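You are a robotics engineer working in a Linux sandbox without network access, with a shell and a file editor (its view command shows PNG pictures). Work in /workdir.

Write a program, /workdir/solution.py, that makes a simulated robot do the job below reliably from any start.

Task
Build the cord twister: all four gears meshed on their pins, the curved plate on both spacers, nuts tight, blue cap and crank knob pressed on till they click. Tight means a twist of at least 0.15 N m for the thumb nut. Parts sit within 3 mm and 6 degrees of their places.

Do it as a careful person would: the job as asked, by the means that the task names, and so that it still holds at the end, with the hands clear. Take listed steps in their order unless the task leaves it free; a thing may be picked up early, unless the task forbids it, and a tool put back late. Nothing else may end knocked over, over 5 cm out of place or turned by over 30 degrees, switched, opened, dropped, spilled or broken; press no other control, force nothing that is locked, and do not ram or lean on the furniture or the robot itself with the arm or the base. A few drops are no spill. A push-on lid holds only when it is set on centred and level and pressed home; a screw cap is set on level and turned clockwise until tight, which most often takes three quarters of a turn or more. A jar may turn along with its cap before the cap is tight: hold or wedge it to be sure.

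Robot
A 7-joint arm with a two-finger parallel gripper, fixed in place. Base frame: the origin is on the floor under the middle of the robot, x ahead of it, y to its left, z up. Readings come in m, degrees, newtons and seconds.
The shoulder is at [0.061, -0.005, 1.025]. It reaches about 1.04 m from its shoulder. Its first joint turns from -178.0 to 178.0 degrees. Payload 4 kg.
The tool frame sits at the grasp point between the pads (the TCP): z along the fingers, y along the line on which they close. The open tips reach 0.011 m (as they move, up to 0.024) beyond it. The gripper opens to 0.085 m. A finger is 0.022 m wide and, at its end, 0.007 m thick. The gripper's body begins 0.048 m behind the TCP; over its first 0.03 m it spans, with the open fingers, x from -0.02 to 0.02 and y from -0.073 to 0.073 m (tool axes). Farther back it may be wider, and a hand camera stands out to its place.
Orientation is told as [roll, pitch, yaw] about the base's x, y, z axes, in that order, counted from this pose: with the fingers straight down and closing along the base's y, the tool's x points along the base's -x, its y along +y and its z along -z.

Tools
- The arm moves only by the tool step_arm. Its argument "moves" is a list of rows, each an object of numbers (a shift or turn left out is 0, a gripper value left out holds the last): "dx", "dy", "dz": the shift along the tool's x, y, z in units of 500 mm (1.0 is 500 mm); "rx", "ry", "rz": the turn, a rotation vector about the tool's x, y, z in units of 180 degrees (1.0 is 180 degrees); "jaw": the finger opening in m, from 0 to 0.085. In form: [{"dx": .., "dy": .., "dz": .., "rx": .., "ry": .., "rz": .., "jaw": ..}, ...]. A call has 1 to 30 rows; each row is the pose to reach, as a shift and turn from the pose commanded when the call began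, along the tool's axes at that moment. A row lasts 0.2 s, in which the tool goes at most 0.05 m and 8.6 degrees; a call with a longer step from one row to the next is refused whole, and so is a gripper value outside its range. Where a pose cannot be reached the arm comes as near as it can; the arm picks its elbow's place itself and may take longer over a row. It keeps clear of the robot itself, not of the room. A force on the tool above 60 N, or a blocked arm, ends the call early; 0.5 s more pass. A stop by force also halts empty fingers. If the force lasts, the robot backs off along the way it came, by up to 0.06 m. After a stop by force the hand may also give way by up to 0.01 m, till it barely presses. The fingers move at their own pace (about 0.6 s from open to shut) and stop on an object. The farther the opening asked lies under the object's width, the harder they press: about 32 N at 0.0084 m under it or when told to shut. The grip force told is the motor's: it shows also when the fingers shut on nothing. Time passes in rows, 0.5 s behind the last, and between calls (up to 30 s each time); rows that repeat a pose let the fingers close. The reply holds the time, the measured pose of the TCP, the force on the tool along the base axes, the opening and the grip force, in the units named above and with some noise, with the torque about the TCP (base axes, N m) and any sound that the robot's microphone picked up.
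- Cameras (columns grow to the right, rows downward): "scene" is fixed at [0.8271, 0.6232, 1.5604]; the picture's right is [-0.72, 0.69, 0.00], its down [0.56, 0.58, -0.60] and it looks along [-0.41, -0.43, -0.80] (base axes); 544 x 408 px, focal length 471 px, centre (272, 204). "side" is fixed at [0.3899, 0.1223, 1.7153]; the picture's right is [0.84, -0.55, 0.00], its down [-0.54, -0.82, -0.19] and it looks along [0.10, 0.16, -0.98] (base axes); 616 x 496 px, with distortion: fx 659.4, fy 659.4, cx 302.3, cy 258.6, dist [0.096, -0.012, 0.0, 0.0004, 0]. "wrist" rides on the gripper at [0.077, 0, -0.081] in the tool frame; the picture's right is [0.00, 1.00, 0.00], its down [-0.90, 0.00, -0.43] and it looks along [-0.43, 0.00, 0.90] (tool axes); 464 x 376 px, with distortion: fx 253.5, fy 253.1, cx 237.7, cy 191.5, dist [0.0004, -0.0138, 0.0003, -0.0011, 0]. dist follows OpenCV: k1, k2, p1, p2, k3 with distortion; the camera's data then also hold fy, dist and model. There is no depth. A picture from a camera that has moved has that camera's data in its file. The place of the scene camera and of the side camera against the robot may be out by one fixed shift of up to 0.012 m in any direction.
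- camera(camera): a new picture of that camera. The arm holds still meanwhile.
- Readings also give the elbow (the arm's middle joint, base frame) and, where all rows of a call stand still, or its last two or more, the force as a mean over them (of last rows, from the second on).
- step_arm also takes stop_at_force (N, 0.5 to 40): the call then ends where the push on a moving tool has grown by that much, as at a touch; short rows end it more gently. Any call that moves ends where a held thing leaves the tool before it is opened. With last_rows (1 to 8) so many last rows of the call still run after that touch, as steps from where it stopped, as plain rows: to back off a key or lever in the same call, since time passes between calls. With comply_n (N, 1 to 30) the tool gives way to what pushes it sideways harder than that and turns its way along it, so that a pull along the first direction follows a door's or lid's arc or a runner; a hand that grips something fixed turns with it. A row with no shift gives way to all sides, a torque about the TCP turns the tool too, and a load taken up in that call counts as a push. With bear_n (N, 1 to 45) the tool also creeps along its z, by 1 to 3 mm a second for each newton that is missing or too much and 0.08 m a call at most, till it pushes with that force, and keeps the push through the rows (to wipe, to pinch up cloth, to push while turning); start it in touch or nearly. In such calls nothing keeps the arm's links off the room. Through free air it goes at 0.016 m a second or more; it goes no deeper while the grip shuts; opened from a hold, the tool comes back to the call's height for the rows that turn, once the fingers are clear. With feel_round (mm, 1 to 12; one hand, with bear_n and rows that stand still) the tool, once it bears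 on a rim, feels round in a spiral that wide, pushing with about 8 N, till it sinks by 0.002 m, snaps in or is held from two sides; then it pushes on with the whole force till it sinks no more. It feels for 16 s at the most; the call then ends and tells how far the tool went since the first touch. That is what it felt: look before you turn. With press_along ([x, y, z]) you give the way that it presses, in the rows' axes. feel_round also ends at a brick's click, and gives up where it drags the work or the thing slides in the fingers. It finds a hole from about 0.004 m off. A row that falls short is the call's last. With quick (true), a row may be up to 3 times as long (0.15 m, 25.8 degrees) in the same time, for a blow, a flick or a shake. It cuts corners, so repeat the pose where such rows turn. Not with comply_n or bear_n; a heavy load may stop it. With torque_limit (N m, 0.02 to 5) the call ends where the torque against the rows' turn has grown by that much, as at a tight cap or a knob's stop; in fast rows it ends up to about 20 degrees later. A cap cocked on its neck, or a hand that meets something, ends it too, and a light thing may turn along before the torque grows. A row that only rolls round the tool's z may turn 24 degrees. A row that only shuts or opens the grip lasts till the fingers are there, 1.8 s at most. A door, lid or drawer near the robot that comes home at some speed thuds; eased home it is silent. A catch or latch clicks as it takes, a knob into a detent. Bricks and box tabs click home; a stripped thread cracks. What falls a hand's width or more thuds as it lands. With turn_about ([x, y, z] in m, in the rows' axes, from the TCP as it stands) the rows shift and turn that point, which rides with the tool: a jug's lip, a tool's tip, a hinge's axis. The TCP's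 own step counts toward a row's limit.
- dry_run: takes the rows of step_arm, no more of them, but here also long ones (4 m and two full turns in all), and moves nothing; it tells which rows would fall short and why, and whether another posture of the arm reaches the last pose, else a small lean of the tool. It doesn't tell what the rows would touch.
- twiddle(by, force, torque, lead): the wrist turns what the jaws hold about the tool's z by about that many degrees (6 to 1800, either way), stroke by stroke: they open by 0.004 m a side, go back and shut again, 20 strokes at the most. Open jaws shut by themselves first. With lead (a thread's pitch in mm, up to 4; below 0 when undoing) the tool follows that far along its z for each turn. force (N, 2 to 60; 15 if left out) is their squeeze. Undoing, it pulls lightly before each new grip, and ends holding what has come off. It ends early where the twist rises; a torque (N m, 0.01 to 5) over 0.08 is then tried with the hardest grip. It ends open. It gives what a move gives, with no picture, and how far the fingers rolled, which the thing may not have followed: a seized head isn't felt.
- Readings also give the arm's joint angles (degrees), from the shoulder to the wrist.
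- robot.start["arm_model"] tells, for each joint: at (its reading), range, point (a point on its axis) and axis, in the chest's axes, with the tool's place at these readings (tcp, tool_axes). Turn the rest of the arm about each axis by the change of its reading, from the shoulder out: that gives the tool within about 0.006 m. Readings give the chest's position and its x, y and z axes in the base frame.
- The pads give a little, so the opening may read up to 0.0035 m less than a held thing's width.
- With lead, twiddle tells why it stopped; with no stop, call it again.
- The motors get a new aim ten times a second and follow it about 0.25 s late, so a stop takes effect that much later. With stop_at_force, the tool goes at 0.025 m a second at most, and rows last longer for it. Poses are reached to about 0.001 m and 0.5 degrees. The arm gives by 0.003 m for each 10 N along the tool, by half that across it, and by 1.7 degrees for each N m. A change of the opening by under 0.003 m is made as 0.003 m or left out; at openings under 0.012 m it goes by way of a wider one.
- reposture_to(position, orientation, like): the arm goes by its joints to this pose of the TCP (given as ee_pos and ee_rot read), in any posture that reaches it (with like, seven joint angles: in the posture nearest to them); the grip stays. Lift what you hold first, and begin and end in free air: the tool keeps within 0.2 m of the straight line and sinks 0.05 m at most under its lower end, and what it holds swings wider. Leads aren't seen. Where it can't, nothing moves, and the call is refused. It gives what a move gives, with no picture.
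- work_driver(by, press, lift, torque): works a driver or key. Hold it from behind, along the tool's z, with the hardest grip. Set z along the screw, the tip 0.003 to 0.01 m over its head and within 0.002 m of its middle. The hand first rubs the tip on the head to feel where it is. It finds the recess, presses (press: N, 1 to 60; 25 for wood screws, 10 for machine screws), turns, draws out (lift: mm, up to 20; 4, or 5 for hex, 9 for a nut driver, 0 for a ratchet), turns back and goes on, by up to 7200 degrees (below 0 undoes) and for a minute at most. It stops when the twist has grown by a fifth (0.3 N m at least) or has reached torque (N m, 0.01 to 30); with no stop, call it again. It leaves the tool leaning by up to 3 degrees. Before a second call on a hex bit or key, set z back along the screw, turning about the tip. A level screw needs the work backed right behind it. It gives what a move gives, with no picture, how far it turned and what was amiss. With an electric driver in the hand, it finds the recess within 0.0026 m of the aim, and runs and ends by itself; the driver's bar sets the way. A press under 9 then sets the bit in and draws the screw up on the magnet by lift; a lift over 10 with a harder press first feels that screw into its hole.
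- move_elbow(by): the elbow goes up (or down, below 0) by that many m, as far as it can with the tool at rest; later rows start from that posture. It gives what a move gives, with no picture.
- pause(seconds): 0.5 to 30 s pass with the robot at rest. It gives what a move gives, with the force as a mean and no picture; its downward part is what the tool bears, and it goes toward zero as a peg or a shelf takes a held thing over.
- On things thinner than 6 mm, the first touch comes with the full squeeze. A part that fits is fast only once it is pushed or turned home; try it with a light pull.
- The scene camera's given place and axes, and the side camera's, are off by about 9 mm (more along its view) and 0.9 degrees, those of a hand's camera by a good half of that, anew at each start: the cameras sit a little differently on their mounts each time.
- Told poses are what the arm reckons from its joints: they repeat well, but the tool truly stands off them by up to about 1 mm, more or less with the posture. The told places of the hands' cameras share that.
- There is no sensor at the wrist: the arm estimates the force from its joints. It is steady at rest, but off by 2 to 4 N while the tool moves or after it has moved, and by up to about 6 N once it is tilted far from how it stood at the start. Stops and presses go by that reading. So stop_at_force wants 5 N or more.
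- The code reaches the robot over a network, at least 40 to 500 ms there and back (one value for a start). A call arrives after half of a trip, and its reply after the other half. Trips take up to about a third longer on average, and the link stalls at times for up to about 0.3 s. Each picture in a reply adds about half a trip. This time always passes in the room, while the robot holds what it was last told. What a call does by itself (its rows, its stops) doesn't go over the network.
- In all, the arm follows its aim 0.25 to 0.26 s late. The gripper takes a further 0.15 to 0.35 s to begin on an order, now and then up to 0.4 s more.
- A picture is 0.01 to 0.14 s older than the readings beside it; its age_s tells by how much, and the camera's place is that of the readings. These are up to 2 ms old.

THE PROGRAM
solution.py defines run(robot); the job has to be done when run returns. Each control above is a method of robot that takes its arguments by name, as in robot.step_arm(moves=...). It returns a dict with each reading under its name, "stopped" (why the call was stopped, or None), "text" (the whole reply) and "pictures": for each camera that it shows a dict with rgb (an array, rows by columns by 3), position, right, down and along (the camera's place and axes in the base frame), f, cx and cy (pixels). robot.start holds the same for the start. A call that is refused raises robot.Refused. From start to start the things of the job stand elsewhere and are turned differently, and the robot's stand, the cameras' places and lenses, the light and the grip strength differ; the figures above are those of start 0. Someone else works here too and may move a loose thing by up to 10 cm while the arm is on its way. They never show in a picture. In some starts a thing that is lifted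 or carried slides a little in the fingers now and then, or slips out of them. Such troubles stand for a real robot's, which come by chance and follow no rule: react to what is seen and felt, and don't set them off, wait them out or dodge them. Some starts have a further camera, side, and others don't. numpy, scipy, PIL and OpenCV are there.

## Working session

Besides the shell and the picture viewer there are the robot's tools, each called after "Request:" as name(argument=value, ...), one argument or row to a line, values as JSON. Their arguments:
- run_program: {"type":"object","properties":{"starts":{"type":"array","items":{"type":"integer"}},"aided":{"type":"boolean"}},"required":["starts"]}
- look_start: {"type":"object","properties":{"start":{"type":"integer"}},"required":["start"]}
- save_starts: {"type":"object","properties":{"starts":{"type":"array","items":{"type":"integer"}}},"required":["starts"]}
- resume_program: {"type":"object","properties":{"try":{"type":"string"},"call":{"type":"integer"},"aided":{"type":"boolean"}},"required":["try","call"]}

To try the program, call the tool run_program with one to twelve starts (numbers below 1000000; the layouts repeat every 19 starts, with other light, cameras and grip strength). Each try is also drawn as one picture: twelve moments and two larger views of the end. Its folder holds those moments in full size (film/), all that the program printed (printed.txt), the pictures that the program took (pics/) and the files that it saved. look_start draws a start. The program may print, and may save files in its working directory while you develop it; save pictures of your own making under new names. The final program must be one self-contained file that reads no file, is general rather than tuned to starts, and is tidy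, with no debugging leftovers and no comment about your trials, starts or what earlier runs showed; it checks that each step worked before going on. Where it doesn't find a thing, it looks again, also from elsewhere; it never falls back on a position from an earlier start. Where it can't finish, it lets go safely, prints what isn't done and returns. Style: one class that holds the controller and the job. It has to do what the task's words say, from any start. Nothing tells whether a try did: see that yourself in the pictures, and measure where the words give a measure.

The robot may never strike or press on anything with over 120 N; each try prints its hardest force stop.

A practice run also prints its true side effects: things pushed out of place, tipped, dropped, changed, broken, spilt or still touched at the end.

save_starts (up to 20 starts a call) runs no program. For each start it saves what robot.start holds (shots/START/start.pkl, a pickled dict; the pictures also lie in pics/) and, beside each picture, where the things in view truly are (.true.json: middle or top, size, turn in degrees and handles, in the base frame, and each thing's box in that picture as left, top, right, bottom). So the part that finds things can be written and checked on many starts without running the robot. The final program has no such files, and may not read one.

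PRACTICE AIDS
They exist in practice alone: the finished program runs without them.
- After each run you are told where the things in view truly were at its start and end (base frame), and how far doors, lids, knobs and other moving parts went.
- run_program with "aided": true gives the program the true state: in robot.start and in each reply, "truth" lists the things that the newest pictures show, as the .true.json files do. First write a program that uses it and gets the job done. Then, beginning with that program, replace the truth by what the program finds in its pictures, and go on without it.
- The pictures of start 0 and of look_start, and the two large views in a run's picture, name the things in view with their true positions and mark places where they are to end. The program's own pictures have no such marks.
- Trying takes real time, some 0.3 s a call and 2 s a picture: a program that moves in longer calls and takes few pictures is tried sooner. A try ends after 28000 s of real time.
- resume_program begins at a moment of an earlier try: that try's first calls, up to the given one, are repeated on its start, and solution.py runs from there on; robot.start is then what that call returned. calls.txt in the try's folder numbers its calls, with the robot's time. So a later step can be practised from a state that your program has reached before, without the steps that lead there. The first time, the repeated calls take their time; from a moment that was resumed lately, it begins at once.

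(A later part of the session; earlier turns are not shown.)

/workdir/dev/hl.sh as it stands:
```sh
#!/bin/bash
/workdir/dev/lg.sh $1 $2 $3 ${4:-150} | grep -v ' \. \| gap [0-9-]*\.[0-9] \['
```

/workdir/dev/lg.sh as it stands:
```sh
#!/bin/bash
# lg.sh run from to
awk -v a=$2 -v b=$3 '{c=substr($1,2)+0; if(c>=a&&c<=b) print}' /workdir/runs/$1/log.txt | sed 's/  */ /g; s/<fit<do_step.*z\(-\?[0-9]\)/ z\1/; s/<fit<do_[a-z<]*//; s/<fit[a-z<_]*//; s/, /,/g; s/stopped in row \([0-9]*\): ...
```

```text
big red gear: no big red gear was found that can be taken
Not done, as the big red gear couldn't be fitted. Still to be fitted: big red gear, white hook gear, white hook gear, white hook gear, black spacer, black spacer, curved plate, thumb nut, thumb nut, blue hub cap, crank knob.

start 332: the program ran to its end; ended at 990 s after 638 calls; force stops 0; side effects: none; picture: runs/028_start332/film.png
truly, at the start (base frame, m): twister base middle [0.489, 0.348, 0.788], turned -45.0 degrees; big red gear middle [0.308, 0.605, 0.764], turned -146.0 degrees; white hook gear middle [0.678, 0.109, 0.773], turned -65.0 degrees; white hook gear middle [0.543, 0.455, 0.778], turned 54.0 degrees; white hook gear middle [0.532, 0.157, 0.782], turned 157.0 degrees; black spacer middle [0.425, 0.571, 0.757], turned -68.0 degrees; black spacer middle [0.252, 0.444, 0.766], turned -175.0 degrees; curved keeper plate middle [0.647, 0.223, 0.77], turned -135.0 degrees; thumb nut middle [0.43, 0.275, 0.766], turned 174.0 degrees; thumb nut middle [0.623, 0.056, 0.757], turned 134.0 degrees; blue hub cap middle [0.26, 0.398, 0.757], turned 132.0 degrees; crank knob middle [0.385, 0.272, 0.758], turned -122.0 degrees; grey felt board middle [0.484, 0.343, 0.76],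 turned -45.0 degrees; winder crank middle [0.64, 0.457, 0.837], turned to 0.0 degrees (shut 0.0, open 360.0)
truly, at the end (base frame, m): twister base middle [0.49, 0.348, 0.788], turned -45.0 degrees; big red gear middle [0.481, 0.34, 0.796], turned -146.0 degrees; white hook gear middle [0.518, 0.377, 0.805], turned -56.0 degrees; white hook gear middle [0.533, 0.34, 0.805], turned 5.0 degrees; white hook gear middle [0.481, 0.392, 0.805], turned -121.0 degrees; black spacer middle [0.441, 0.376, 0.788], turned 37.0 degrees; black spacer middle [0.517, 0.3, 0.788], turned -80.0 degrees; curved keeper plate middle [0.499, 0.358, 0.797], turned -45.0 degrees; thumb nut middle [0.441, 0.376, 0.814], turned 125.0 degrees; thumb nut middle [0.518, 0.3, 0.814], turned -102.0 degrees; blue hub cap middle [0.481, 0.34, 0.818], turned 88.0 degrees; crank knob middle [0.461, 0.326, 0.813], turned 161.0 degrees; grey felt board middle [0.484, 0.344, 0.76], turned -45.0 degrees; winder crank middle [0.64, 0.457, 0.837], turned to 0.0 degrees (shut 0.0, open 360.0); counter key middle [0.543, 0.518, 0.807], slid to -0.0 (shut 0.0, open 0.005); number wheel middle [0.524, 0.531, 0.777], turned to -0.0 degrees (shut 0.0, open 360.0)
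truly, parts that move: winder crank turns from 0 (shut) to 360 (open) degrees: 0 at the start, 0 to 0 on the way, 0 at the end; counter key slides from 0 (shut) to 5 (open) mm: -0 at the start, -0 to -0 on the way, -0 at the end; number wheel turns from 0 (shut) to 360 (open) degrees: -0 at the start, -0 to -0 on the way, -0 at the end; yellow weft row slides from 0 (shut) to 90 (open) mm: 60 at the start, 60 to 60 on the way, 60 at the end; winder spindle turns from 0 (shut) to 360 (open) degrees: 0 at the start, 0 to 0 on the way, 0 at the end; kitchen scale tare button slides from 0 (shut) to 2 (open) mm: -0 at the start, -0 to -0 on the way, -0 at the end
big red gear: test drop of the big red gear
white hook gear: the white hook gear is no longer there
white hook gear: test drop of the white hook gear
thumb nut: the thumb nut slipped out of the fingers
The cord twister is built.

start 333: the program ran to its end; ended at 1669 s after 867 calls; force stops 0; side effects: none; picture: runs/028_start333/film.png
truly, at the start (base frame, m): twister base middle [0.563, 0.345, 0.788], turned -44.0 degrees; big red gear middle [0.379, 0.599, 0.764], turned 50.0 degrees; white hook gear middle [0.515, 0.522, 0.782], turned 53.0 degrees; white hook gear middle [0.696, 0.375, 0.778], turned -120.0 degrees; white hook gear middle [0.445, 0.283, 0.778], turned 119.0 degrees; black spacer middle [0.403, 0.388, 0.766], turned 40.0 degrees; black spacer middle [0.502, 0.275, 0.766], turned -164.0 degrees; curved keeper plate middle [0.724, 0.224, 0.77], turned -134.0 degrees; thumb nut middle [0.638, 0.258, 0.766], turned 140.0 degrees; thumb nut middle [0.772, 0.142, 0.757], turned -128.0 degrees; blue hub cap middle [0.405, 0.448, 0.766], turned 100.0 degrees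; crank knob middle [0.537, 0.248, 0.767], turned -18.0 degrees; grey felt board middle [0.559, 0.34, 0.76], turned -44.0 degrees; counter key middle [0.614, 0.518, 0.807], slid to -0.0 (shut 0.0, open 0.005); number wheel middle [0.595, 0.53, 0.777], turned to -0.0 degrees (shut 0.0, open 360.0); row counter middle [0.601, 0.53, 0.775], turned -45.0 degrees
truly, at the end (base frame, m): twister base middle [0.564, 0.345, 0.788], turned -44.0 degrees; big red gear middle [0.556, 0.336, 0.796], turned -133.0 degrees; white hook gear middle [0.607, 0.338, 0.805], turned 19.0 degrees; white hook gear middle [0.554, 0.388, 0.805], turned 1.0 degrees; white hook gear middle [0.591, 0.374, 0.805], turned 68.0 degrees; black spacer middle [0.592, 0.297, 0.788], turned 156.0 degrees; black spacer middle [0.515, 0.372, 0.788], turned 170.0 degrees; curved keeper plate middle [0.573, 0.355, 0.797], turned -44.0 degrees; thumb nut middle [0.514, 0.372, 0.814], turned -97.0 degrees; thumb nut middle [0.593, 0.297, 0.814], turned -8.0 degrees; blue hub cap middle [0.555, 0.336, 0.818], turned 76.0 degrees; crank knob middle [0.539, 0.318, 0.813], turned -23.0 degrees; grey felt board middle [0.559, 0.34, 0.76], turned -44.0 degrees; winder crank middle [0.711, 0.457, 0.837], turned to 0.0 degrees (shut 0.0, open 360.0); counter key middle [0.614, 0.518, 0.807], slid to -0.0 (shut 0.0, open 0.005); number wheel middle [0.595, 0.53, 0.777], turned to -0.0 degrees (shut 0.0, open 360.0)
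truly, parts that move: counter key slides from 0 (shut) to 5 (open) mm: -0 at the start, -0 to -0 on the way, -0 at the end; number wheel turns from 0 (shut) to 360 (open) degrees: -0 at the start, -0 to -0 on the way, -0 at the end; winder crank turns from 0 (shut) to 360 (open) degrees: 0 at the start, 0 to 0 on the way, 0 at the end; yellow weft row slides from 0 (shut) to 90 (open) mm: 60 at the start, 60 to 60 on the way, 60 at the end; winder spindle turns from 0 (shut) to 360 (open) degrees: 0 at the start, 0 to 0 on the way, 0 at the end; kitchen scale tare button slides from 0 (shut) to 2 (open) mm: -0 at the start, -0 to -0 on the way, -0 at the end
white hook gear: test drop of the white hook gear
white hook gear: test drop of the white hook gear
white hook gear: no white hook gear was found that can be taken
white hook gear: no white hook gear was found that can be taken
white hook gear: no white hook gear was found that can be taken
white hook gear: no white hook gear was found that can be taken
thumb nut: test drop of the thumb nut
The cord twister is built.

start 334: the program ran to its end; ended at 1393 s after 840 calls; force stops 0; side effects: none; picture: runs/028_start334/film.png
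truly, at the start (base frame, m): twister base middle [0.603, 0.34, 0.788], turned -134.0 degrees; big red gear middle [0.328, 0.464, 0.764], turned -61.0 degrees; white hook gear middle [0.725, 0.265, 0.782], turned -45.0 degrees; white hook gear middle [0.626, 0.166, 0.782], turned -112.0 degrees; white hook gear middle [0.694, 0.104, 0.782], turned 46.0 degrees; black spacer middle [0.517, 0.508, 0.766], turned -143.0 degrees; black spacer middle [0.493, 0.401, 0.766], turned 56.0 degrees; curved keeper plate middle [0.753, 0.188, 0.77], turned -135.0 degrees; thumb nut middle [0.516, 0.218, 0.758], turned 102.0 degrees; thumb nut middle [0.786, 0.081, 0.757], turned -79.0 degrees; blue hub cap middle [0.441, 0.347, 0.766], turned -127.0 degrees; crank knob middle [0.423, 0.445, 0.767], turned 35.0 degrees
truly, at the end (base frame, m): twister base middle [0.603, 0.34, 0.788], turned -134.0 degrees; big red gear middle [0.594, 0.348, 0.796], turned 136.0 degrees; white hook gear middle [0.595, 0.297, 0.805], turned -71.0 degrees; white hook gear middle [0.645, 0.349, 0.805], turned -124.0 degrees; white hook gear middle [0.632, 0.312, 0.805], turned -169.0 degrees; black spacer middle [0.554, 0.311, 0.788], turned 173.0 degrees; black spacer middle [0.629, 0.389, 0.788], turned 152.0 degrees; curved keeper plate middle [0.663, 0.285, 0.777], turned -136.0 degrees; thumb nut middle [0.516, 0.217, 0.758], turned 103.0 degrees; thumb nut middle [0.786, 0.081, 0.757], turned -79.0 degrees; blue hub cap middle [0.441, 0.347, 0.766], turned -127.0 degrees; crank knob middle [0.418, 0.442, 0.768], turned -146.0 degrees; grey felt board middle [0.59, 0.308, 0.76], turned -45.0 degrees; counter key middle [0.649, 0.483, 0.807], slid to -0.0 (shut 0.0, open 0.005); winder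 crank middle [0.746, 0.422, 0.837], turned to 0.0 degrees (shut 0.0, open 360.0); number wheel middle [0.63, 0.495, 0.777], turned to -0.0 degrees (shut 0.0, open 360.0)
truly, parts that move: counter key slides from 0 (shut) to 5 (open) mm: -0 at the start, -0 to -0 on the way, -0 at the end; number wheel turns from 0 (shut) to 360 (open) degrees: -0 at the start, -0 to -0 on the way, -0 at the end; winder crank turns from 0 (shut) to 360 (open) degrees: 0 at the start, 0 to 0 on the way, 0 at the end; winder spindle turns from 0 (shut) to 360 (open) degrees: 0 at the start, 0 to 0 on the way, 0 at the end; kitchen scale tare button slides from 0 (shut) to 2 (open) mm: -0 at the start, -0 to -0 on the way, -0 at the end
white hook gear: test drop of the white hook gear
white hook gear: test drop of the white hook gear
black spacer: test drop of the black spacer
black spacer: test drop of the black spacer
curved plate: test drop of the curved plate
curved plate: no curved plate was found that can be taken
curved plate: no curved plate was found that can be taken
curved plate: no curved plate was found that can be taken
curved plate: no curved plate was found that can be taken
curved plate: no curved plate was found that can be taken
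curved plate: no curved plate was found that can be taken
curved plate: no curved plate was found that can be taken
curved plate: no curved plate was found that can be taken
Not done, as the curved plate couldn't be fitted. Still to be fitted: curved plate, thumb nut, thumb nut, blue hub cap, crank knob.

start 335: the program ran to its end; ended at 1188 s after 774 calls; force stops 0; side effects: none; picture: runs/028_start335/film.png
truly, at the start (base frame, m): twister base middle [0.529, 0.31, 0.788], turned -45.0 degrees; big red gear middle [0.446, 0.433, 0.773], turned 135.0 degrees; white hook gear middle [0.676, 0.301, 0.782], turned -122.0 degrees; white hook gear middle [0.396, 0.343, 0.782], turned -25.0 degrees; white hook gear middle [0.744, 0.104, 0.773], turned 51.0 degrees; black spacer middle [0.564, 0.095, 0.757], turned 117.0 degrees; black spacer middle [0.57, 0.192, 0.766], turned -169.0 degrees; curved keeper plate middle [0.687, 0.186, 0.77], turned -135.0 degrees; thumb nut middle [0.598, 0.062, 0.757], turned -140.0 degrees; thumb nut middle [0.477, 0.182, 0.757], turned 171.0 degrees; blue hub cap middle [0.288, 0.492, 0.757], turned -53.0 degrees; crank knob middle [0.342, 0.366, 0.767], turned 129.0 degrees
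truly, at the end (base frame, m): twister base middle [0.53, 0.31, 0.788], turned -45.0 degrees; big red gear middle [0.521, 0.302, 0.796], turned -136.0 degrees; white hook gear middle [0.573, 0.302, 0.805], turned -12.0 degrees; white hook gear middle [0.521, 0.353, 0.805], turned -69.0 degrees; white hook gear middle [0.558, 0.339, 0.805], turned -42.0 degrees; black spacer middle [0.481, 0.338, 0.788], turned 128.0 degrees; black spacer middle [0.557, 0.262, 0.788], turned -175.0 degrees; curved keeper plate middle [0.619, 0.249, 0.775], turned -101.0 degrees; thumb nut middle [0.598, 0.062, 0.757], turned -140.0 degrees; thumb nut middle [0.477, 0.182, 0.757], turned 171.0 degrees; blue hub cap middle [0.288, 0.492, 0.757], turned -53.0 degrees; crank knob middle [0.342, 0.366, 0.767], turned 129.0 degrees; grey felt board middle [0.525, 0.306, 0.76], turned -45.0 degrees; winder crank middle [0.676, 0.421, 0.837], turned to 0.0 degrees (shut 0.0, open 360.0); counter key middle [0.578, 0.482, 0.807], slid to -0.0 (shut 0.0, open 0.005); number wheel middle [0.56, 0.495, 0.777], turned to -0.0 degrees (shut 0.0, open 360.0)
truly, parts that move: counter key slides from 0 (shut) to 5 (open) mm: -0 at the start, -0 to -0 on the way, -0 at the end; number wheel turns from 0 (shut) to 360 (open) degrees: -0 at the start, -0 to -0 on the way, -0 at the end; winder crank turns from 0 (shut) to 360 (open) degrees: 0 at the start, 0 to 0 on the way, 0 at the end; yellow weft row slides from 0 (shut) to 90 (open) mm: 60 at the start, 60 to 60 on the way, 60 at the end; winder spindle turns from 0 (shut) to 360 (open) degrees: 0 at the start, 0 to 0 on the way, 0 at the end; kitchen scale tare button slides from 0 (shut) to 2 (open) mm: -0 at the start, -0 to -0 on the way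, -0 at the end
big red gear: test drop of the big red gear
white hook gear: test drop of the white hook gear
black spacer: test drop of the black spacer
curved plate: test drop of the curved plate
curved plate: no curved plate was found that can be taken
curved plate: no curved plate was found that can be taken
curved plate: no curved plate was found that can be taken
curved plate: no curved plate was found that can be taken
curved plate: no curved plate was found that can be taken
curved plate: no curved plate was found that can be taken
curved plate: no curved plate was found that can be taken
curved plate: no curved plate was found that can be taken
Not done, as the curved plate couldn't be fitted. Still to be fitted: curved plate, thumb nut, thumb nut, blue hub cap, crank knob.

start 336: the program ran to its end; ended at 1863 s after 943 calls; force stops 0; side effects: none; picture: runs/028_start336/film.png
truly, at the start (base frame, m): twister base middle [0.544, 0.359, 0.788], turned -136.0 degrees; big red gear middle [0.499, 0.569, 0.77], turned 116.0 degrees; white hook gear middle [0.689, 0.301, 0.782], turned -45.0 degrees; white hook gear middle [0.646, 0.132, 0.782], turned 59.0 degrees; white hook gear middle [0.573, 0.21, 0.782], turned -124.0 degrees; black spacer middle [0.599, 0.288, 0.766], turned 35.0 degrees; black spacer middle [0.408, 0.322, 0.758], turned 138.0 degrees; curved keeper plate middle [0.718, 0.223, 0.77], turned -135.0 degrees; thumb nut middle [0.483, 0.25, 0.758], turned 14.0 degrees; thumb nut middle [0.783, 0.134, 0.757], turned -64.0 degrees; blue hub cap middle [0.36, 0.401, 0.766], turned 180.0 degrees; crank knob middle [0.336, 0.524, 0.759], turned -179.0 degrees; grey felt board middle [0.555, 0.343, 0.76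], turned -45.0 degrees
truly, at the end (base frame, m): twister base middle [0.544, 0.36, 0.788], turned -136.0 degrees; big red gear middle [0.536, 0.369, 0.796], turned 143.0 degrees; white hook gear middle [0.535, 0.317, 0.805], turned -61.0 degrees; white hook gear middle [0.587, 0.367, 0.805], turned 174.0 degrees; white hook gear middle [0.572, 0.331, 0.805], turned 57.0 degrees; black spacer middle [0.573, 0.407, 0.788], turned 169.0 degrees; black spacer middle [0.495, 0.333, 0.788], turned 173.0 degrees; curved keeper plate middle [0.553, 0.35, 0.797], turned -136.0 degrees; thumb nut middle [0.495, 0.333, 0.814], turned 121.0 degrees; thumb nut middle [0.709, 0.235, 0.766], turned -14.0 degrees; blue hub cap middle [0.36, 0.401, 0.766], turned 180.0 degrees; crank knob middle [0.336, 0.524, 0.759], turned -179.0 degrees; grey felt board middle [0.555, 0.343, 0.76], turned -45.0 degrees; winder crank middle [0.711, 0.457, 0.837], turned to 0.0 degrees (shut 0.0, open 360.0); counter key middle [0.614, 0.518, 0.807], slid to -0.0 (shut 0.0, open 0.005); lap loom middle [0.969, 0.389, 0.767], turned -45.0 degrees
truly, parts that move: counter key slides from 0 (shut) to 5 (open) mm: -0 at the start, -0 to -0 on the way, -0 at the end; number wheel turns from 0 (shut) to 360 (open) degrees: -0 at the start, -0 to -0 on the way, -0 at the end; winder crank turns from 0 (shut) to 360 (open) degrees: 0 at the start, 0 to 0 on the way, 0 at the end; yellow weft row slides from 0 (shut) to 90 (open) mm: 60 at the start, 60 to 60 on the way, 60 at the end; winder spindle turns from 0 (shut) to 360 (open) degrees: 0 at the start, 0 to 0 on the way, 0 at the end; kitchen scale tare button slides from 0 (shut) to 2 (open) mm: -0 at the start, -0 to -0 on the way, -0 at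 the end
big red gear: the big red gear slipped out of the fingers
white hook gear: test drop of the white hook gear
white hook gear: test drop of the white hook gear
black spacer: test drop of the black spacer
thumb nut: the thumb nut slipped out of the fingers
thumb nut: no thumb nut was found that can be taken
thumb nut: no thumb nut was found that can be taken
thumb nut: no thumb nut was found that can be taken
thumb nut: no thumb nut was found that can be taken
thumb nut: no thumb nut was found that can be taken
thumb nut: no thumb nut was found that can be taken
thumb nut: no thumb nut was found that can be taken
thumb nut: no thumb nut was found that can be taken
thumb nut: no thumb nut was found that can be taken
Not done, as the thumb nut couldn't be fitted. Still to be fitted: thumb nut, blue hub cap, crank knob.
```

```bash
cd /workdir; free -m; df -h /workdir | tail -1; ls runs/028_start330; tail -5 runs/028_start330/printed.txt; tail -4 runs/028_start330/calls.txt | cut -c1-200; tail -12 runs/028_start330/log.txt | cut -c1-260; grep -E "STEP|END" runs/028_start330/log.txt; grep -h END runs/028_*/log.txt
```

```text
               total        used        free      shared  buff/cache   available
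Mem:            3984         315        3722          13         139        3668
Swap:              0           0           0
/dev/vda        252G   17G   65G  21% /
calls.txt
film
film.png
log.txt
pics
printed.txt
solution.py
state_0.pkl
state_1.pkl
state_2.pkl
state_3.pkl
state_4.pkl
state_5.pkl
state_6.pkl
state_7.pkl
state_8.pkl
looking for the base: it isn't to be seen here
black spacer: test drop of the black spacer
curved plate: the curved plate slipped out of the fingers
thumb nut: test drop of the thumb nut
thumb nut: no thumb nut was found that can be taken
562 762.6 s step_arm
563 762.6 s camera
564 763.5 s step_arm
565 763.5 s camera
c552 t736 REFIT True [63. 55. 65. 78. 76. 77.] [-0.5  0.1 -0.5] yaw -0.0 phase -0.3
c552 t736 STOCK  cap:80/98@407,606 knob:70/95@277,432  nut:40/74@456,291  nut:30/46@417,523 knob:29/27@701,626 knob:32/24@365,510
c553 t755    . travel<close_views z68.5 F [-1.0, -0.7, 2.7] w85.3 q [89, 47, 38, 97, 15, 29, -83] 
c555 t757    . close_views<seen_at z68.7 F [-2.0, -0.5, 4.4] w85.3 q [91, 45, 42, 106, 17, 22, -84] 
c557 t758    . close_views<seen_at z69.1 F [0.1, -0.8, 2.8] w85.3 q [92, 43, 46, 115, 18, 16, -84] 
c558 t758 REFIT True [48. 57. 61. 79. 73. 74.] [-0.1 -0.3  0.4] yaw 0.2 phase -0.0
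c558 t758 SEEN p191 thumb nut 0.10 [-1.8 -0.1 -0.2] err [75.4 78.9 -3. ] tilt 8/1
c559 t760    . travel<close_views z72.7 F [0.0, -1.9, 4.8] w85.3 q [92, 42, 46, 114, 19, 16, -84] 
c560 t762    . travel<close_views z107.2 F [-0.1, -1.9, 0.4] w85.3 q [31, 22, -15, 114, 14, 32, -20] 
c562 t763    . close_views<locate z105.8 F [-2.5, 0.4, 1.5] w85.3 q [22, 22, -17, 114, 12, 32, -11] 
c564 t764    . close_views<locate z106.5 F [0.0, 0.3, -0.2] w85.3 q [15, 23, -18, 113, 10, 33, -3] 
c565 t764 LOCATE p193 thumb nut 0.67 merit 1.14 err [ 0.9 -0.   0.3] tilt 0/1
c76 t87 ==== STEP big red gear 0 real 256
c108 t155 ==== STEP white hook gear 0 real 333
c141 t201 ==== STEP white hook gear 1 real 404
c176 t250 ==== STEP white hook gear 2 real 477
c208 t288 ==== STEP black spacer 0 real 539
c245 t342 ==== STEP black spacer 1 real 612
c333 t462 ==== STEP curved plate 0 real 847
c420 t574 ==== STEP thumb nut 0 real 1099
c508 t693 ==== STEP thumb nut 1 real 1313
c838 t1761 END real 3179
c841 t1417 END real 2519
c814 t1563 END real 2353
c272 t605 END real 2103
c642 t941 END real 1797
c299 t573 END real 2136
c629 t990 END real 1840
c866 t1668 END real 2710
c840 t1392 END real 2496
c774 t1188 END real 2425
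c942 t1863 END real 2745
```

```bash
cd /workdir && grep -nE "STEP|RECOVER|TESTDROP" runs/028_start336/log.txt | tail -14; dev/hl.sh 028_start336 590 760 330 | grep -vE "REFIT|HOLD" | tail -40
```

```text
310:c345 t721 #### RECOVER 1
398:c442 t918 ==== STEP black spacer 1 real 1702
436:c477 t996 ==== STEP curved plate 0 real 1769
473:c511 t1057 ==== STEP thumb nut 0 real 1828
492:c530 t1094 #### RECOVER 1
559:c603 t1216 ==== STEP thumb nut 1 real 2020
566:c611 t1228 #### RECOVER 1
594:c652 t1298 #### RECOVER 2
622:c693 t1370 #### RECOVER 3
650:c734 t1443 #### RECOVER 4
679:c776 t1522 #### RECOVER 5
707:c817 t1606 #### RECOVER 6
736:c859 t1693 #### RECOVER 7
764:c900 t1778 #### RECOVER 8
c603 t1216 SEEN p195 thumb nut 0.87 [ 0.8 -0.4 5.2] err [-0.1 0.1 -0.4] tilt 3/0
c603 t1216 ==== STEP thumb nut 1 real 2020
c611 t1228 LOCATE p197 thumb nut 0.86 merit 2.00 err [-0.1 -0.6 0.1] tilt 180/180
c611 t1228 #### RECOVER 1
c638 t1264 STOCK nut:78/81@708,234 cap:66/86@360,400 knob:49/81@336,494 nut:46/75@495,333 nut:30/44@417,523 knob:27/27@688,643
c644 t1286 SEEN p214 thumb nut 0.12 [ 0.7 -1. 1.4] err [77.2 74.8 -4.7] tilt 1/0
c652 t1298 LOCATE p216 thumb nut 0.85 merit 1.60 err [ 0.1 -0.6 -0.2] tilt 180/180
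c652 t1298 #### RECOVER 2
c679 t1332 STOCK nut:80/82@709,234 cap:64/87@360,401 knob:54/80@336,494 nut:56/73@494,333 nut:36/39@417,523 nut:29/28@782,374
c685 t1357 SEEN p233 thumb nut 0.12 [ 1.3 -1. 0.3] err [77. 74.5 -5.5] tilt 2/0
c693 t1370 LOCATE p235 thumb nut 0.83 merit 1.62 err [ 0. -0.7 0.2] tilt 180/180
c693 t1370 #### RECOVER 3
c720 t1405 STOCK nut:78/82@709,234 cap:67/83@360,400 knob:52/82@336,494 nut:51/76@495,333 nut:40/46@417,523 nut:28/32@347,482
c726 t1430 SEEN p252 thumb nut 0.11 [ 1.1 -0.9 1.2] err [76.9 74.4 -4.7] tilt 0/0
c734 t1443 LOCATE p254 thumb nut 0.86 merit 1.61 err [ 0.1 -0.6 0.4] tilt 180/180
c734 t1443 #### RECOVER 4
```

```bash
cd /workdir; ls; ls src dev; wc -l src/*; cat dev/mk.sh; cat dev/wrap.py
```

```text
__pycache__
dev
mont.py
pics
runs
shots
solution.py
src
start0
tr.py
v
dev:
c1.py
c2.py
c3.py
c4.py
c5.py
c6.py
cal_0.npz
cal_1.npz
cal_10.npz
cal_11.npz
cal_12.npz
cal_13.npz
cal_14.npz
cal_15.npz
cal_16.npz
cal_17.npz
cal_18.npz
cal_2.npz
cal_3.npz
cal_4.npz
cal_5.npz
cal_6.npz
cal_7.npz
cal_8.npz
cal_9.npz
chk.py
col_0.npz
col_1.npz
col_10.npz
col_11.npz
col_12.npz
col_13.npz
col_14.npz
col_15.npz
col_16.npz
col_17.npz
col_18.npz
col_2.npz
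col_3.npz
col_4.npz
col_5.npz
col_6.npz
col_7.npz
col_8.npz
col_9.npz
core0.py
crop1.py
d1.py
d2.py
d3.py
det_0.pkl
det_1.pkl
det_10.pkl
det_11.pkl
det_12.pkl
det_13.pkl
det_14.pkl
det_15.pkl
det_16.pkl
det_17.pkl
det_18.pkl
det_2.pkl
det_3.pkl
det_4.pkl
det_5.pkl
det_6.pkl
det_7.pkl
det_8.pkl
det_9.pkl
ed.py
exp_knob.py
fake.py
final_024.py
fk1.py
g1.py
g2.py
g3.py
g4.py
g5.py
g6.py
g7.py
g8.py
h1.py
h2.py
h3.py
h3s.py
hl.sh
holds.pkl
k1.py
k2.py
k3.py
k4.py
k5.py
k6.py
lg.sh
lib.py
loc_011_start1.pkl
loc_011_start12.pkl
loc_011_start3.pkl
loc_011_start5.pkl
loc_012_start114.pkl
loc_012_start122.pkl
loc_012_start123.pkl
loc_012_start125.pkl
loc_012_start127.pkl
m1.py
m2.py
m3.py
map_0.npz
map_1.npz
map_10.npz
map_11.npz
map_12.npz
map_13.npz
map_14.npz
map_15.npz
map_16.npz
map_17.npz
map_18.npz
map_2.npz
map_3.npz
map_4.npz
map_5.npz
map_6.npz
map_7.npz
map_8.npz
map_9.npz
mk.sh
o1.py
pv.py
s1.py
s2.py
s3.py
scene_012_start114_100.pkl
scene_012_start114_168.pkl
scene_012_start115_132.pkl
scene_012_start122_121.pkl
scene_012_start122_157.pkl
scene_012_start123_117.pkl
scene_013_start0_20.pkl
scene_013_start114_20.pkl
scene_013_start122_20.pkl
scene_013_start122_37.pkl
scene_013_start133_20.pkl
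scene_013_start141_20.pkl
scene_013_start141_37.pkl
scene_013_start152_20.pkl
scene_013_start152_36.pkl
scene_013_start160_20.pkl
scene_013_start160_37.pkl
scene_013_start8_20.pkl
scene_013_start8_37.pkl
scene_015_start152_20.pkl
scene_015_start152_36.pkl
scene_015_start152_52.pkl
scene_015_start152_68.pkl
sheet.py
t1.py
t10.py
t11.py
t2.py
t3.py
t4.py
t5.py
t6.py
t7.py
t8.py
t9.py
u1.py
u10.py
u11.py
u12.py
u13.py
u14.py
u2.py
u3.py
u4.py
u5.py
u6.py
u7.py
u8.py
u9.py
w1.py
w2.py
w3.py
wrap.py
x0.npy
x1.npy
x_005_start1.npy
x_005_start13.npy
x_005_start15.npy
x_005_start17.npy
x_005_start18.npy
x_005_start5.npy

src:
a_geom.py
b_shape.py
c_vision.py
d_kit.py
e_search.py
f_hand.py
g_board.py
h_relief.py
i_spots.py
j_plan.py
x_job.py
    96 src/a_geom.py
   136 src/b_shape.py
   120 src/c_vision.py
   126 src/d_kit.py
   144 src/e_search.py
   133 src/f_hand.py
    36 src/g_board.py
   191 src/h_relief.py
   145 src/i_spots.py
   312 src/j_plan.py
   840 src/x_job.py
  2279 total
#!/bin/bash
# mk.sh final | mk.sh SKIP [resume files]
cd /workdir
if [ "$1" = final ]; then cat src/*.py | grep -vE "^ +self\.last_[a-z]+ = " > solution.py; else cat src/*.py > solution.py; fi
if [ "$1" != final ]; then cat dev/wrap.py >> solution.py; echo "SKIP_TWIDDLE=$1; DROP=${DROP:-0}" >> solution.py; shift; python3 -c "import sys;print('RESUME=',['/workdir/runs/'+a for a in sys.argv[1:]])" "$@" >> solution.py; fi
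python3 -m py_compile solution.py && wc -l solution.py; python3 -m pyflakes solution.py 2>/dev/null | head


# ---- dev wrapper
import os,pickle,time,traceback,sys
class Dev(TwisterBuilder):
    def __init__(s,robot):
        s.out=open('log.txt','w'); s.t0=time.time(); s.n=0; s.truth=None; s.pics=[]; s.calls=0; s.step='survey'
        np.set_printoptions(precision=1,suppress=True,linewidth=200)
        for name in ('step_arm','camera','twiddle','reposture_to','pause'):
            def counted(f=getattr(robot,name),**k):
                try: r=f(**k)
                except robot.Refused as x: s.say('REFUSED',str(x)[:100]); raise
                s.calls+=1; return r
            setattr(s,'_'+name,counted)
        s.start_=robot.start
        proxy=Record(start=robot.start,Refused=robot.Refused,**{n:getattr(s,'_'+n) for n in ('step_arm','camera','twiddle','reposture_to','pause')})
        cam=proxy.camera
        def camera(**k):
            o=cam(**k); s.truth=o.get('truth'); s.pic=o['pictures'][k['camera']]; return o
        proxy.camera=camera
        super().__init__(proxy)
    def say(s,*a):
        print('c%d t%.0f'%(s.calls,s.reply['t']),*[('%.2f'%x if isinstance(x,(float,np.floating)) else x) for x in a],file=s.out,flush=True)
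    def read(s,o):
        if hasattr(s,'reply'):
            who='<'.join(f.name for f in traceback.extract_stack()[-2:-8:-1] if f.name not in('follow','go','go_freely','shift','read','w','swing_to'))[:40]
            ex=' / '.join(l[:70] for l in o['text'].split('\n') if l.split(':')[0] not in ('t','ee_pos','ee_rot','force','ft_torque','grip_width','gripper_force','joint angles','elbow','chest position','chest axes','mean force') and not l.startswith('joints allow'))
            s.reply=o; s.say('   .',who,'z%.1f'%(o['ee_pos'][2]*1000-781),'F',o['force'],'w%.1f'%(o['grip_width']*1000),'q',[int(q) for q in o['joint angles']],ex)
        super().read(o)
    def look(s):
        v=super().look(); who=traceback.extract_stack()[-2].name
        s.pics.append(dict(tag=who,step=s.step,call=s.calls,pic=s.pic,tcp=s.tcp,w=s.opening,truth=s.truth,mount=s.mount,hand=v.hand,base=s.base,white=s.white,phase=s.phase,fitted=[(p.kind.name,p.slot) for p in s.fitted],held=s.held and (s.held.kind.name,s.held.hold.copy(),s.held.width)))
        v.index=len(s.pics)-1; return v
    def err(s,K,pose):
        T=[t for t in s.truth or [] if 'centre' in t and (t['name']==K.name or K is PLATE and 'plate' in t['name'])]
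        if not T: return ''
        c=apply(pose,[0,.0254,.003] if K is PLATE else [0,0,K.top/2]); t=min(T,key=lambda t:np.linalg.norm(c-t['centre']))
        return 'err %s tilt %.0f/%s'%((c-t['centre'])*1000,tilt_of(pose),t.get('tilt'))+(' yaw %.1f'%wrap(heading(pose[:3,0])-t['yaw'],360/K.teeth if K is HOOK_GEAR else 360) if K in(PLATE,RED_GEAR,HOOK_GEAR) else '')
    def calibrate(s,views,base):
        r=super().calibrate(views,base); dm=inverse(MOUNT)@s.mount; s.say('CAL',r,dm[:3,3]*1000,turn_vector(dm),s.base is not None and s.base[:3,3]*1000); return r
    def take_stock(s,views):
        super().take_stock(views); s.say('STOCK',' '.join('%s:%02d/%02d@%d,%d'%(p.kind.name[-4:],(p.merit-p.score)*100,p.score*100,*p.pose[:2,3]*1000) for p in s.loose))
    def locate(s,part):
        m=part.merit; r=super().locate(part); f,V=s.last_found; s.pics[-1]['found']=(f.kind.name,f.pose); s.say('LOCATE p%d'%V[1].index,f.kind.name,f.score,'merit',m,s.err(f.kind,f.pose)); return r
    def pick(s,part,m):
        f=lambda P:'%d/%d'%(lean_of(P)*np.sign(P[2,0]+1e-9),wrap(attitude(P,s.shoulder)[2]-heading(P[:3,3]-s.shoulder)-180))
        s.say('PLAN',m.cost,f(part.pose@m.grasp),'>',f(m.target@m.grasp),'gap',m.gap*1000,m.way,'t%d w%.0f'%(tilt_of(m.target),m.width*1e3)); p0=part.pose; s.last_pre=None; s.last_miss=np.eye(4)
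        try: super().pick(part,m)
        finally:
            if s.last_pre:
                v,p,sc=s.last_pre; s.pics[v.index]['found']=(part.kind.name,p); s.say('PICK p%d'%v.index,sc,'moved',(p[:3,3]-p0[:3,3])*1000,s.err(part.kind,p),'w %.1f'%(s.opening*1000),'miss',s.last_miss[:3,3]*1000,turn_vector(s.last_miss))
    def drag(s,part,m):
        s.say('DRAG',m.cost,'lean %d'%lean_of(part.pose@m.grasp),(m.target-m.start)[:3,3]*1e3); super().drag(part,m)
    def check_hold(s,*V):
        v=V[-1]; h=s.held.hold; r=super().check_hold(*V); F=s.last_hold; k=int(np.argmax([f[1] for f in F])); n=s.held.hold; m=s.held.kind.middle
        s.pics[v.index]['found']=(s.held.kind.name,v.hand@n)
        s.say('HOLD p%d'%v.index,F[0][1],'slid %.2f'%max(f[1] for f in F[1:]),'SLID' if k else '','far',r*1e3,(apply(n,m)-apply(h,m))*1000,turn_vector(n@inverse(h)),s.err(s.held.kind,v.hand@n)); return r
    def refit(s,views,base=None,slack=1):
        b,p=s.base,s.phase; r=super().refit(views,base,slack); d=inverse(b)@s.base
        s.say('REFIT',r,np.round(np.array(s.last_shares)*100),d[:3,3]*1000,'yaw %.1f phase %.1f'%(turn_vector(d)[2],s.phase-p)); return r
    def gap(s,place):
        g=super().gap(place); s.say('     gap %.1f'%g,apply(inverse(place),(s.tcp@s.held.hold)[:3,3])[:2]*1000); return g
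    def seen_at(s,part,lean):
        K=part.kind; r=super().seen_at(part,lean); s.pics[-1]['found']=(K.name,r.pose); s.say('SEEN p%d'%(len(s.pics)-1),K.name,r.score,r.offset,s.err(K,r.pose)); return r
    def do_step(s,K,slot):
        s.step='%s%d'%(K.name[-4:],slot); s.say('==== STEP',K.name,slot,'real %.0f'%(time.time()-s.t0))
        if not hasattr(s,'rng'): s.rng=np.random.default_rng(int(abs(s.base[0,3])*1e7)%100000)
        s.drop=s.rng.random()<DROP
        st={k:getattr(s,k) for k in('mount','offsets','white','table','board','base','heights','phase')}
        st['loose']=[{**vars(p),'kind':p.kind.name} for p in s.loose]; st['fitted']=[{**vars(p),'kind':p.kind.name} for p in s.fitted]; st['todo']=len(s.todo); st['calls']=s.calls
        pickle.dump(st,open('state_%d.pkl'%(len(STEPS)-len(s.todo)),'wb')); super().do_step(K,slot)
    def follow(s,poses,jaw=None,**o):
        if s.held and getattr(s,'drop',False) and not o and any(f.name=='travel' for f in traceback.extract_stack()) and (np.linalg.norm((poses[-1]-s.tcp)[:2,3])>.03 or poses[-1][2,3]<s.tcp[2,3]-.01):
            rows=[row(inverse(s.tcp)@p) for p in poses]; k=int(s.rng.integers(len(rows))); rows[k]['jaw']=min(s.opening+.012,.085); rows+=[{**rows[-1]}]*3
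            n,s.held,s.drop=s.held.kind.name,None,False; s.say('TESTDROP',n,k,len(poses)); s.read(s.robot.step_arm(moves=rows)); raise RuntimeError('test drop of the '+n)
        super().follow(poses,jaw,**o)
    def recover(s):
        s.say('#### RECOVER',s.attempt); super().recover()
    def finish(s,part):
        if SKIP_TWIDDLE and part.kind is NUT: s.seen_at(part,38)
        else: super().finish(part)
    def find_the_work(s):
        if s.start_['t']<1: return super().find_the_work()
        for f in RESUME:
            st=pickle.load(open(f,'rb'))
            if f.split('/')[-2].split('start')[-1]==os.getcwd().split('start')[-1].split('_')[0]: break
        K={k.name:k for k in KINDS}; s.calls=st.pop('calls'); s.todo=STEPS[len(STEPS)-st.pop('todo'):]
        for k,v in st.items(): setattr(s,k,[Record(**{**p,'kind':K[p['kind']]}) for p in v] if k in('loose','fitted') else v)
def run(robot):
    d=Dev(robot)
    try: d.build()
    except Exception: print(traceback.format_exc()[-900:])
    finally:
        d.say('END real %.0f'%(time.time()-d.t0)); pickle.dump(d.pics,open('log.pkl','wb'))
```

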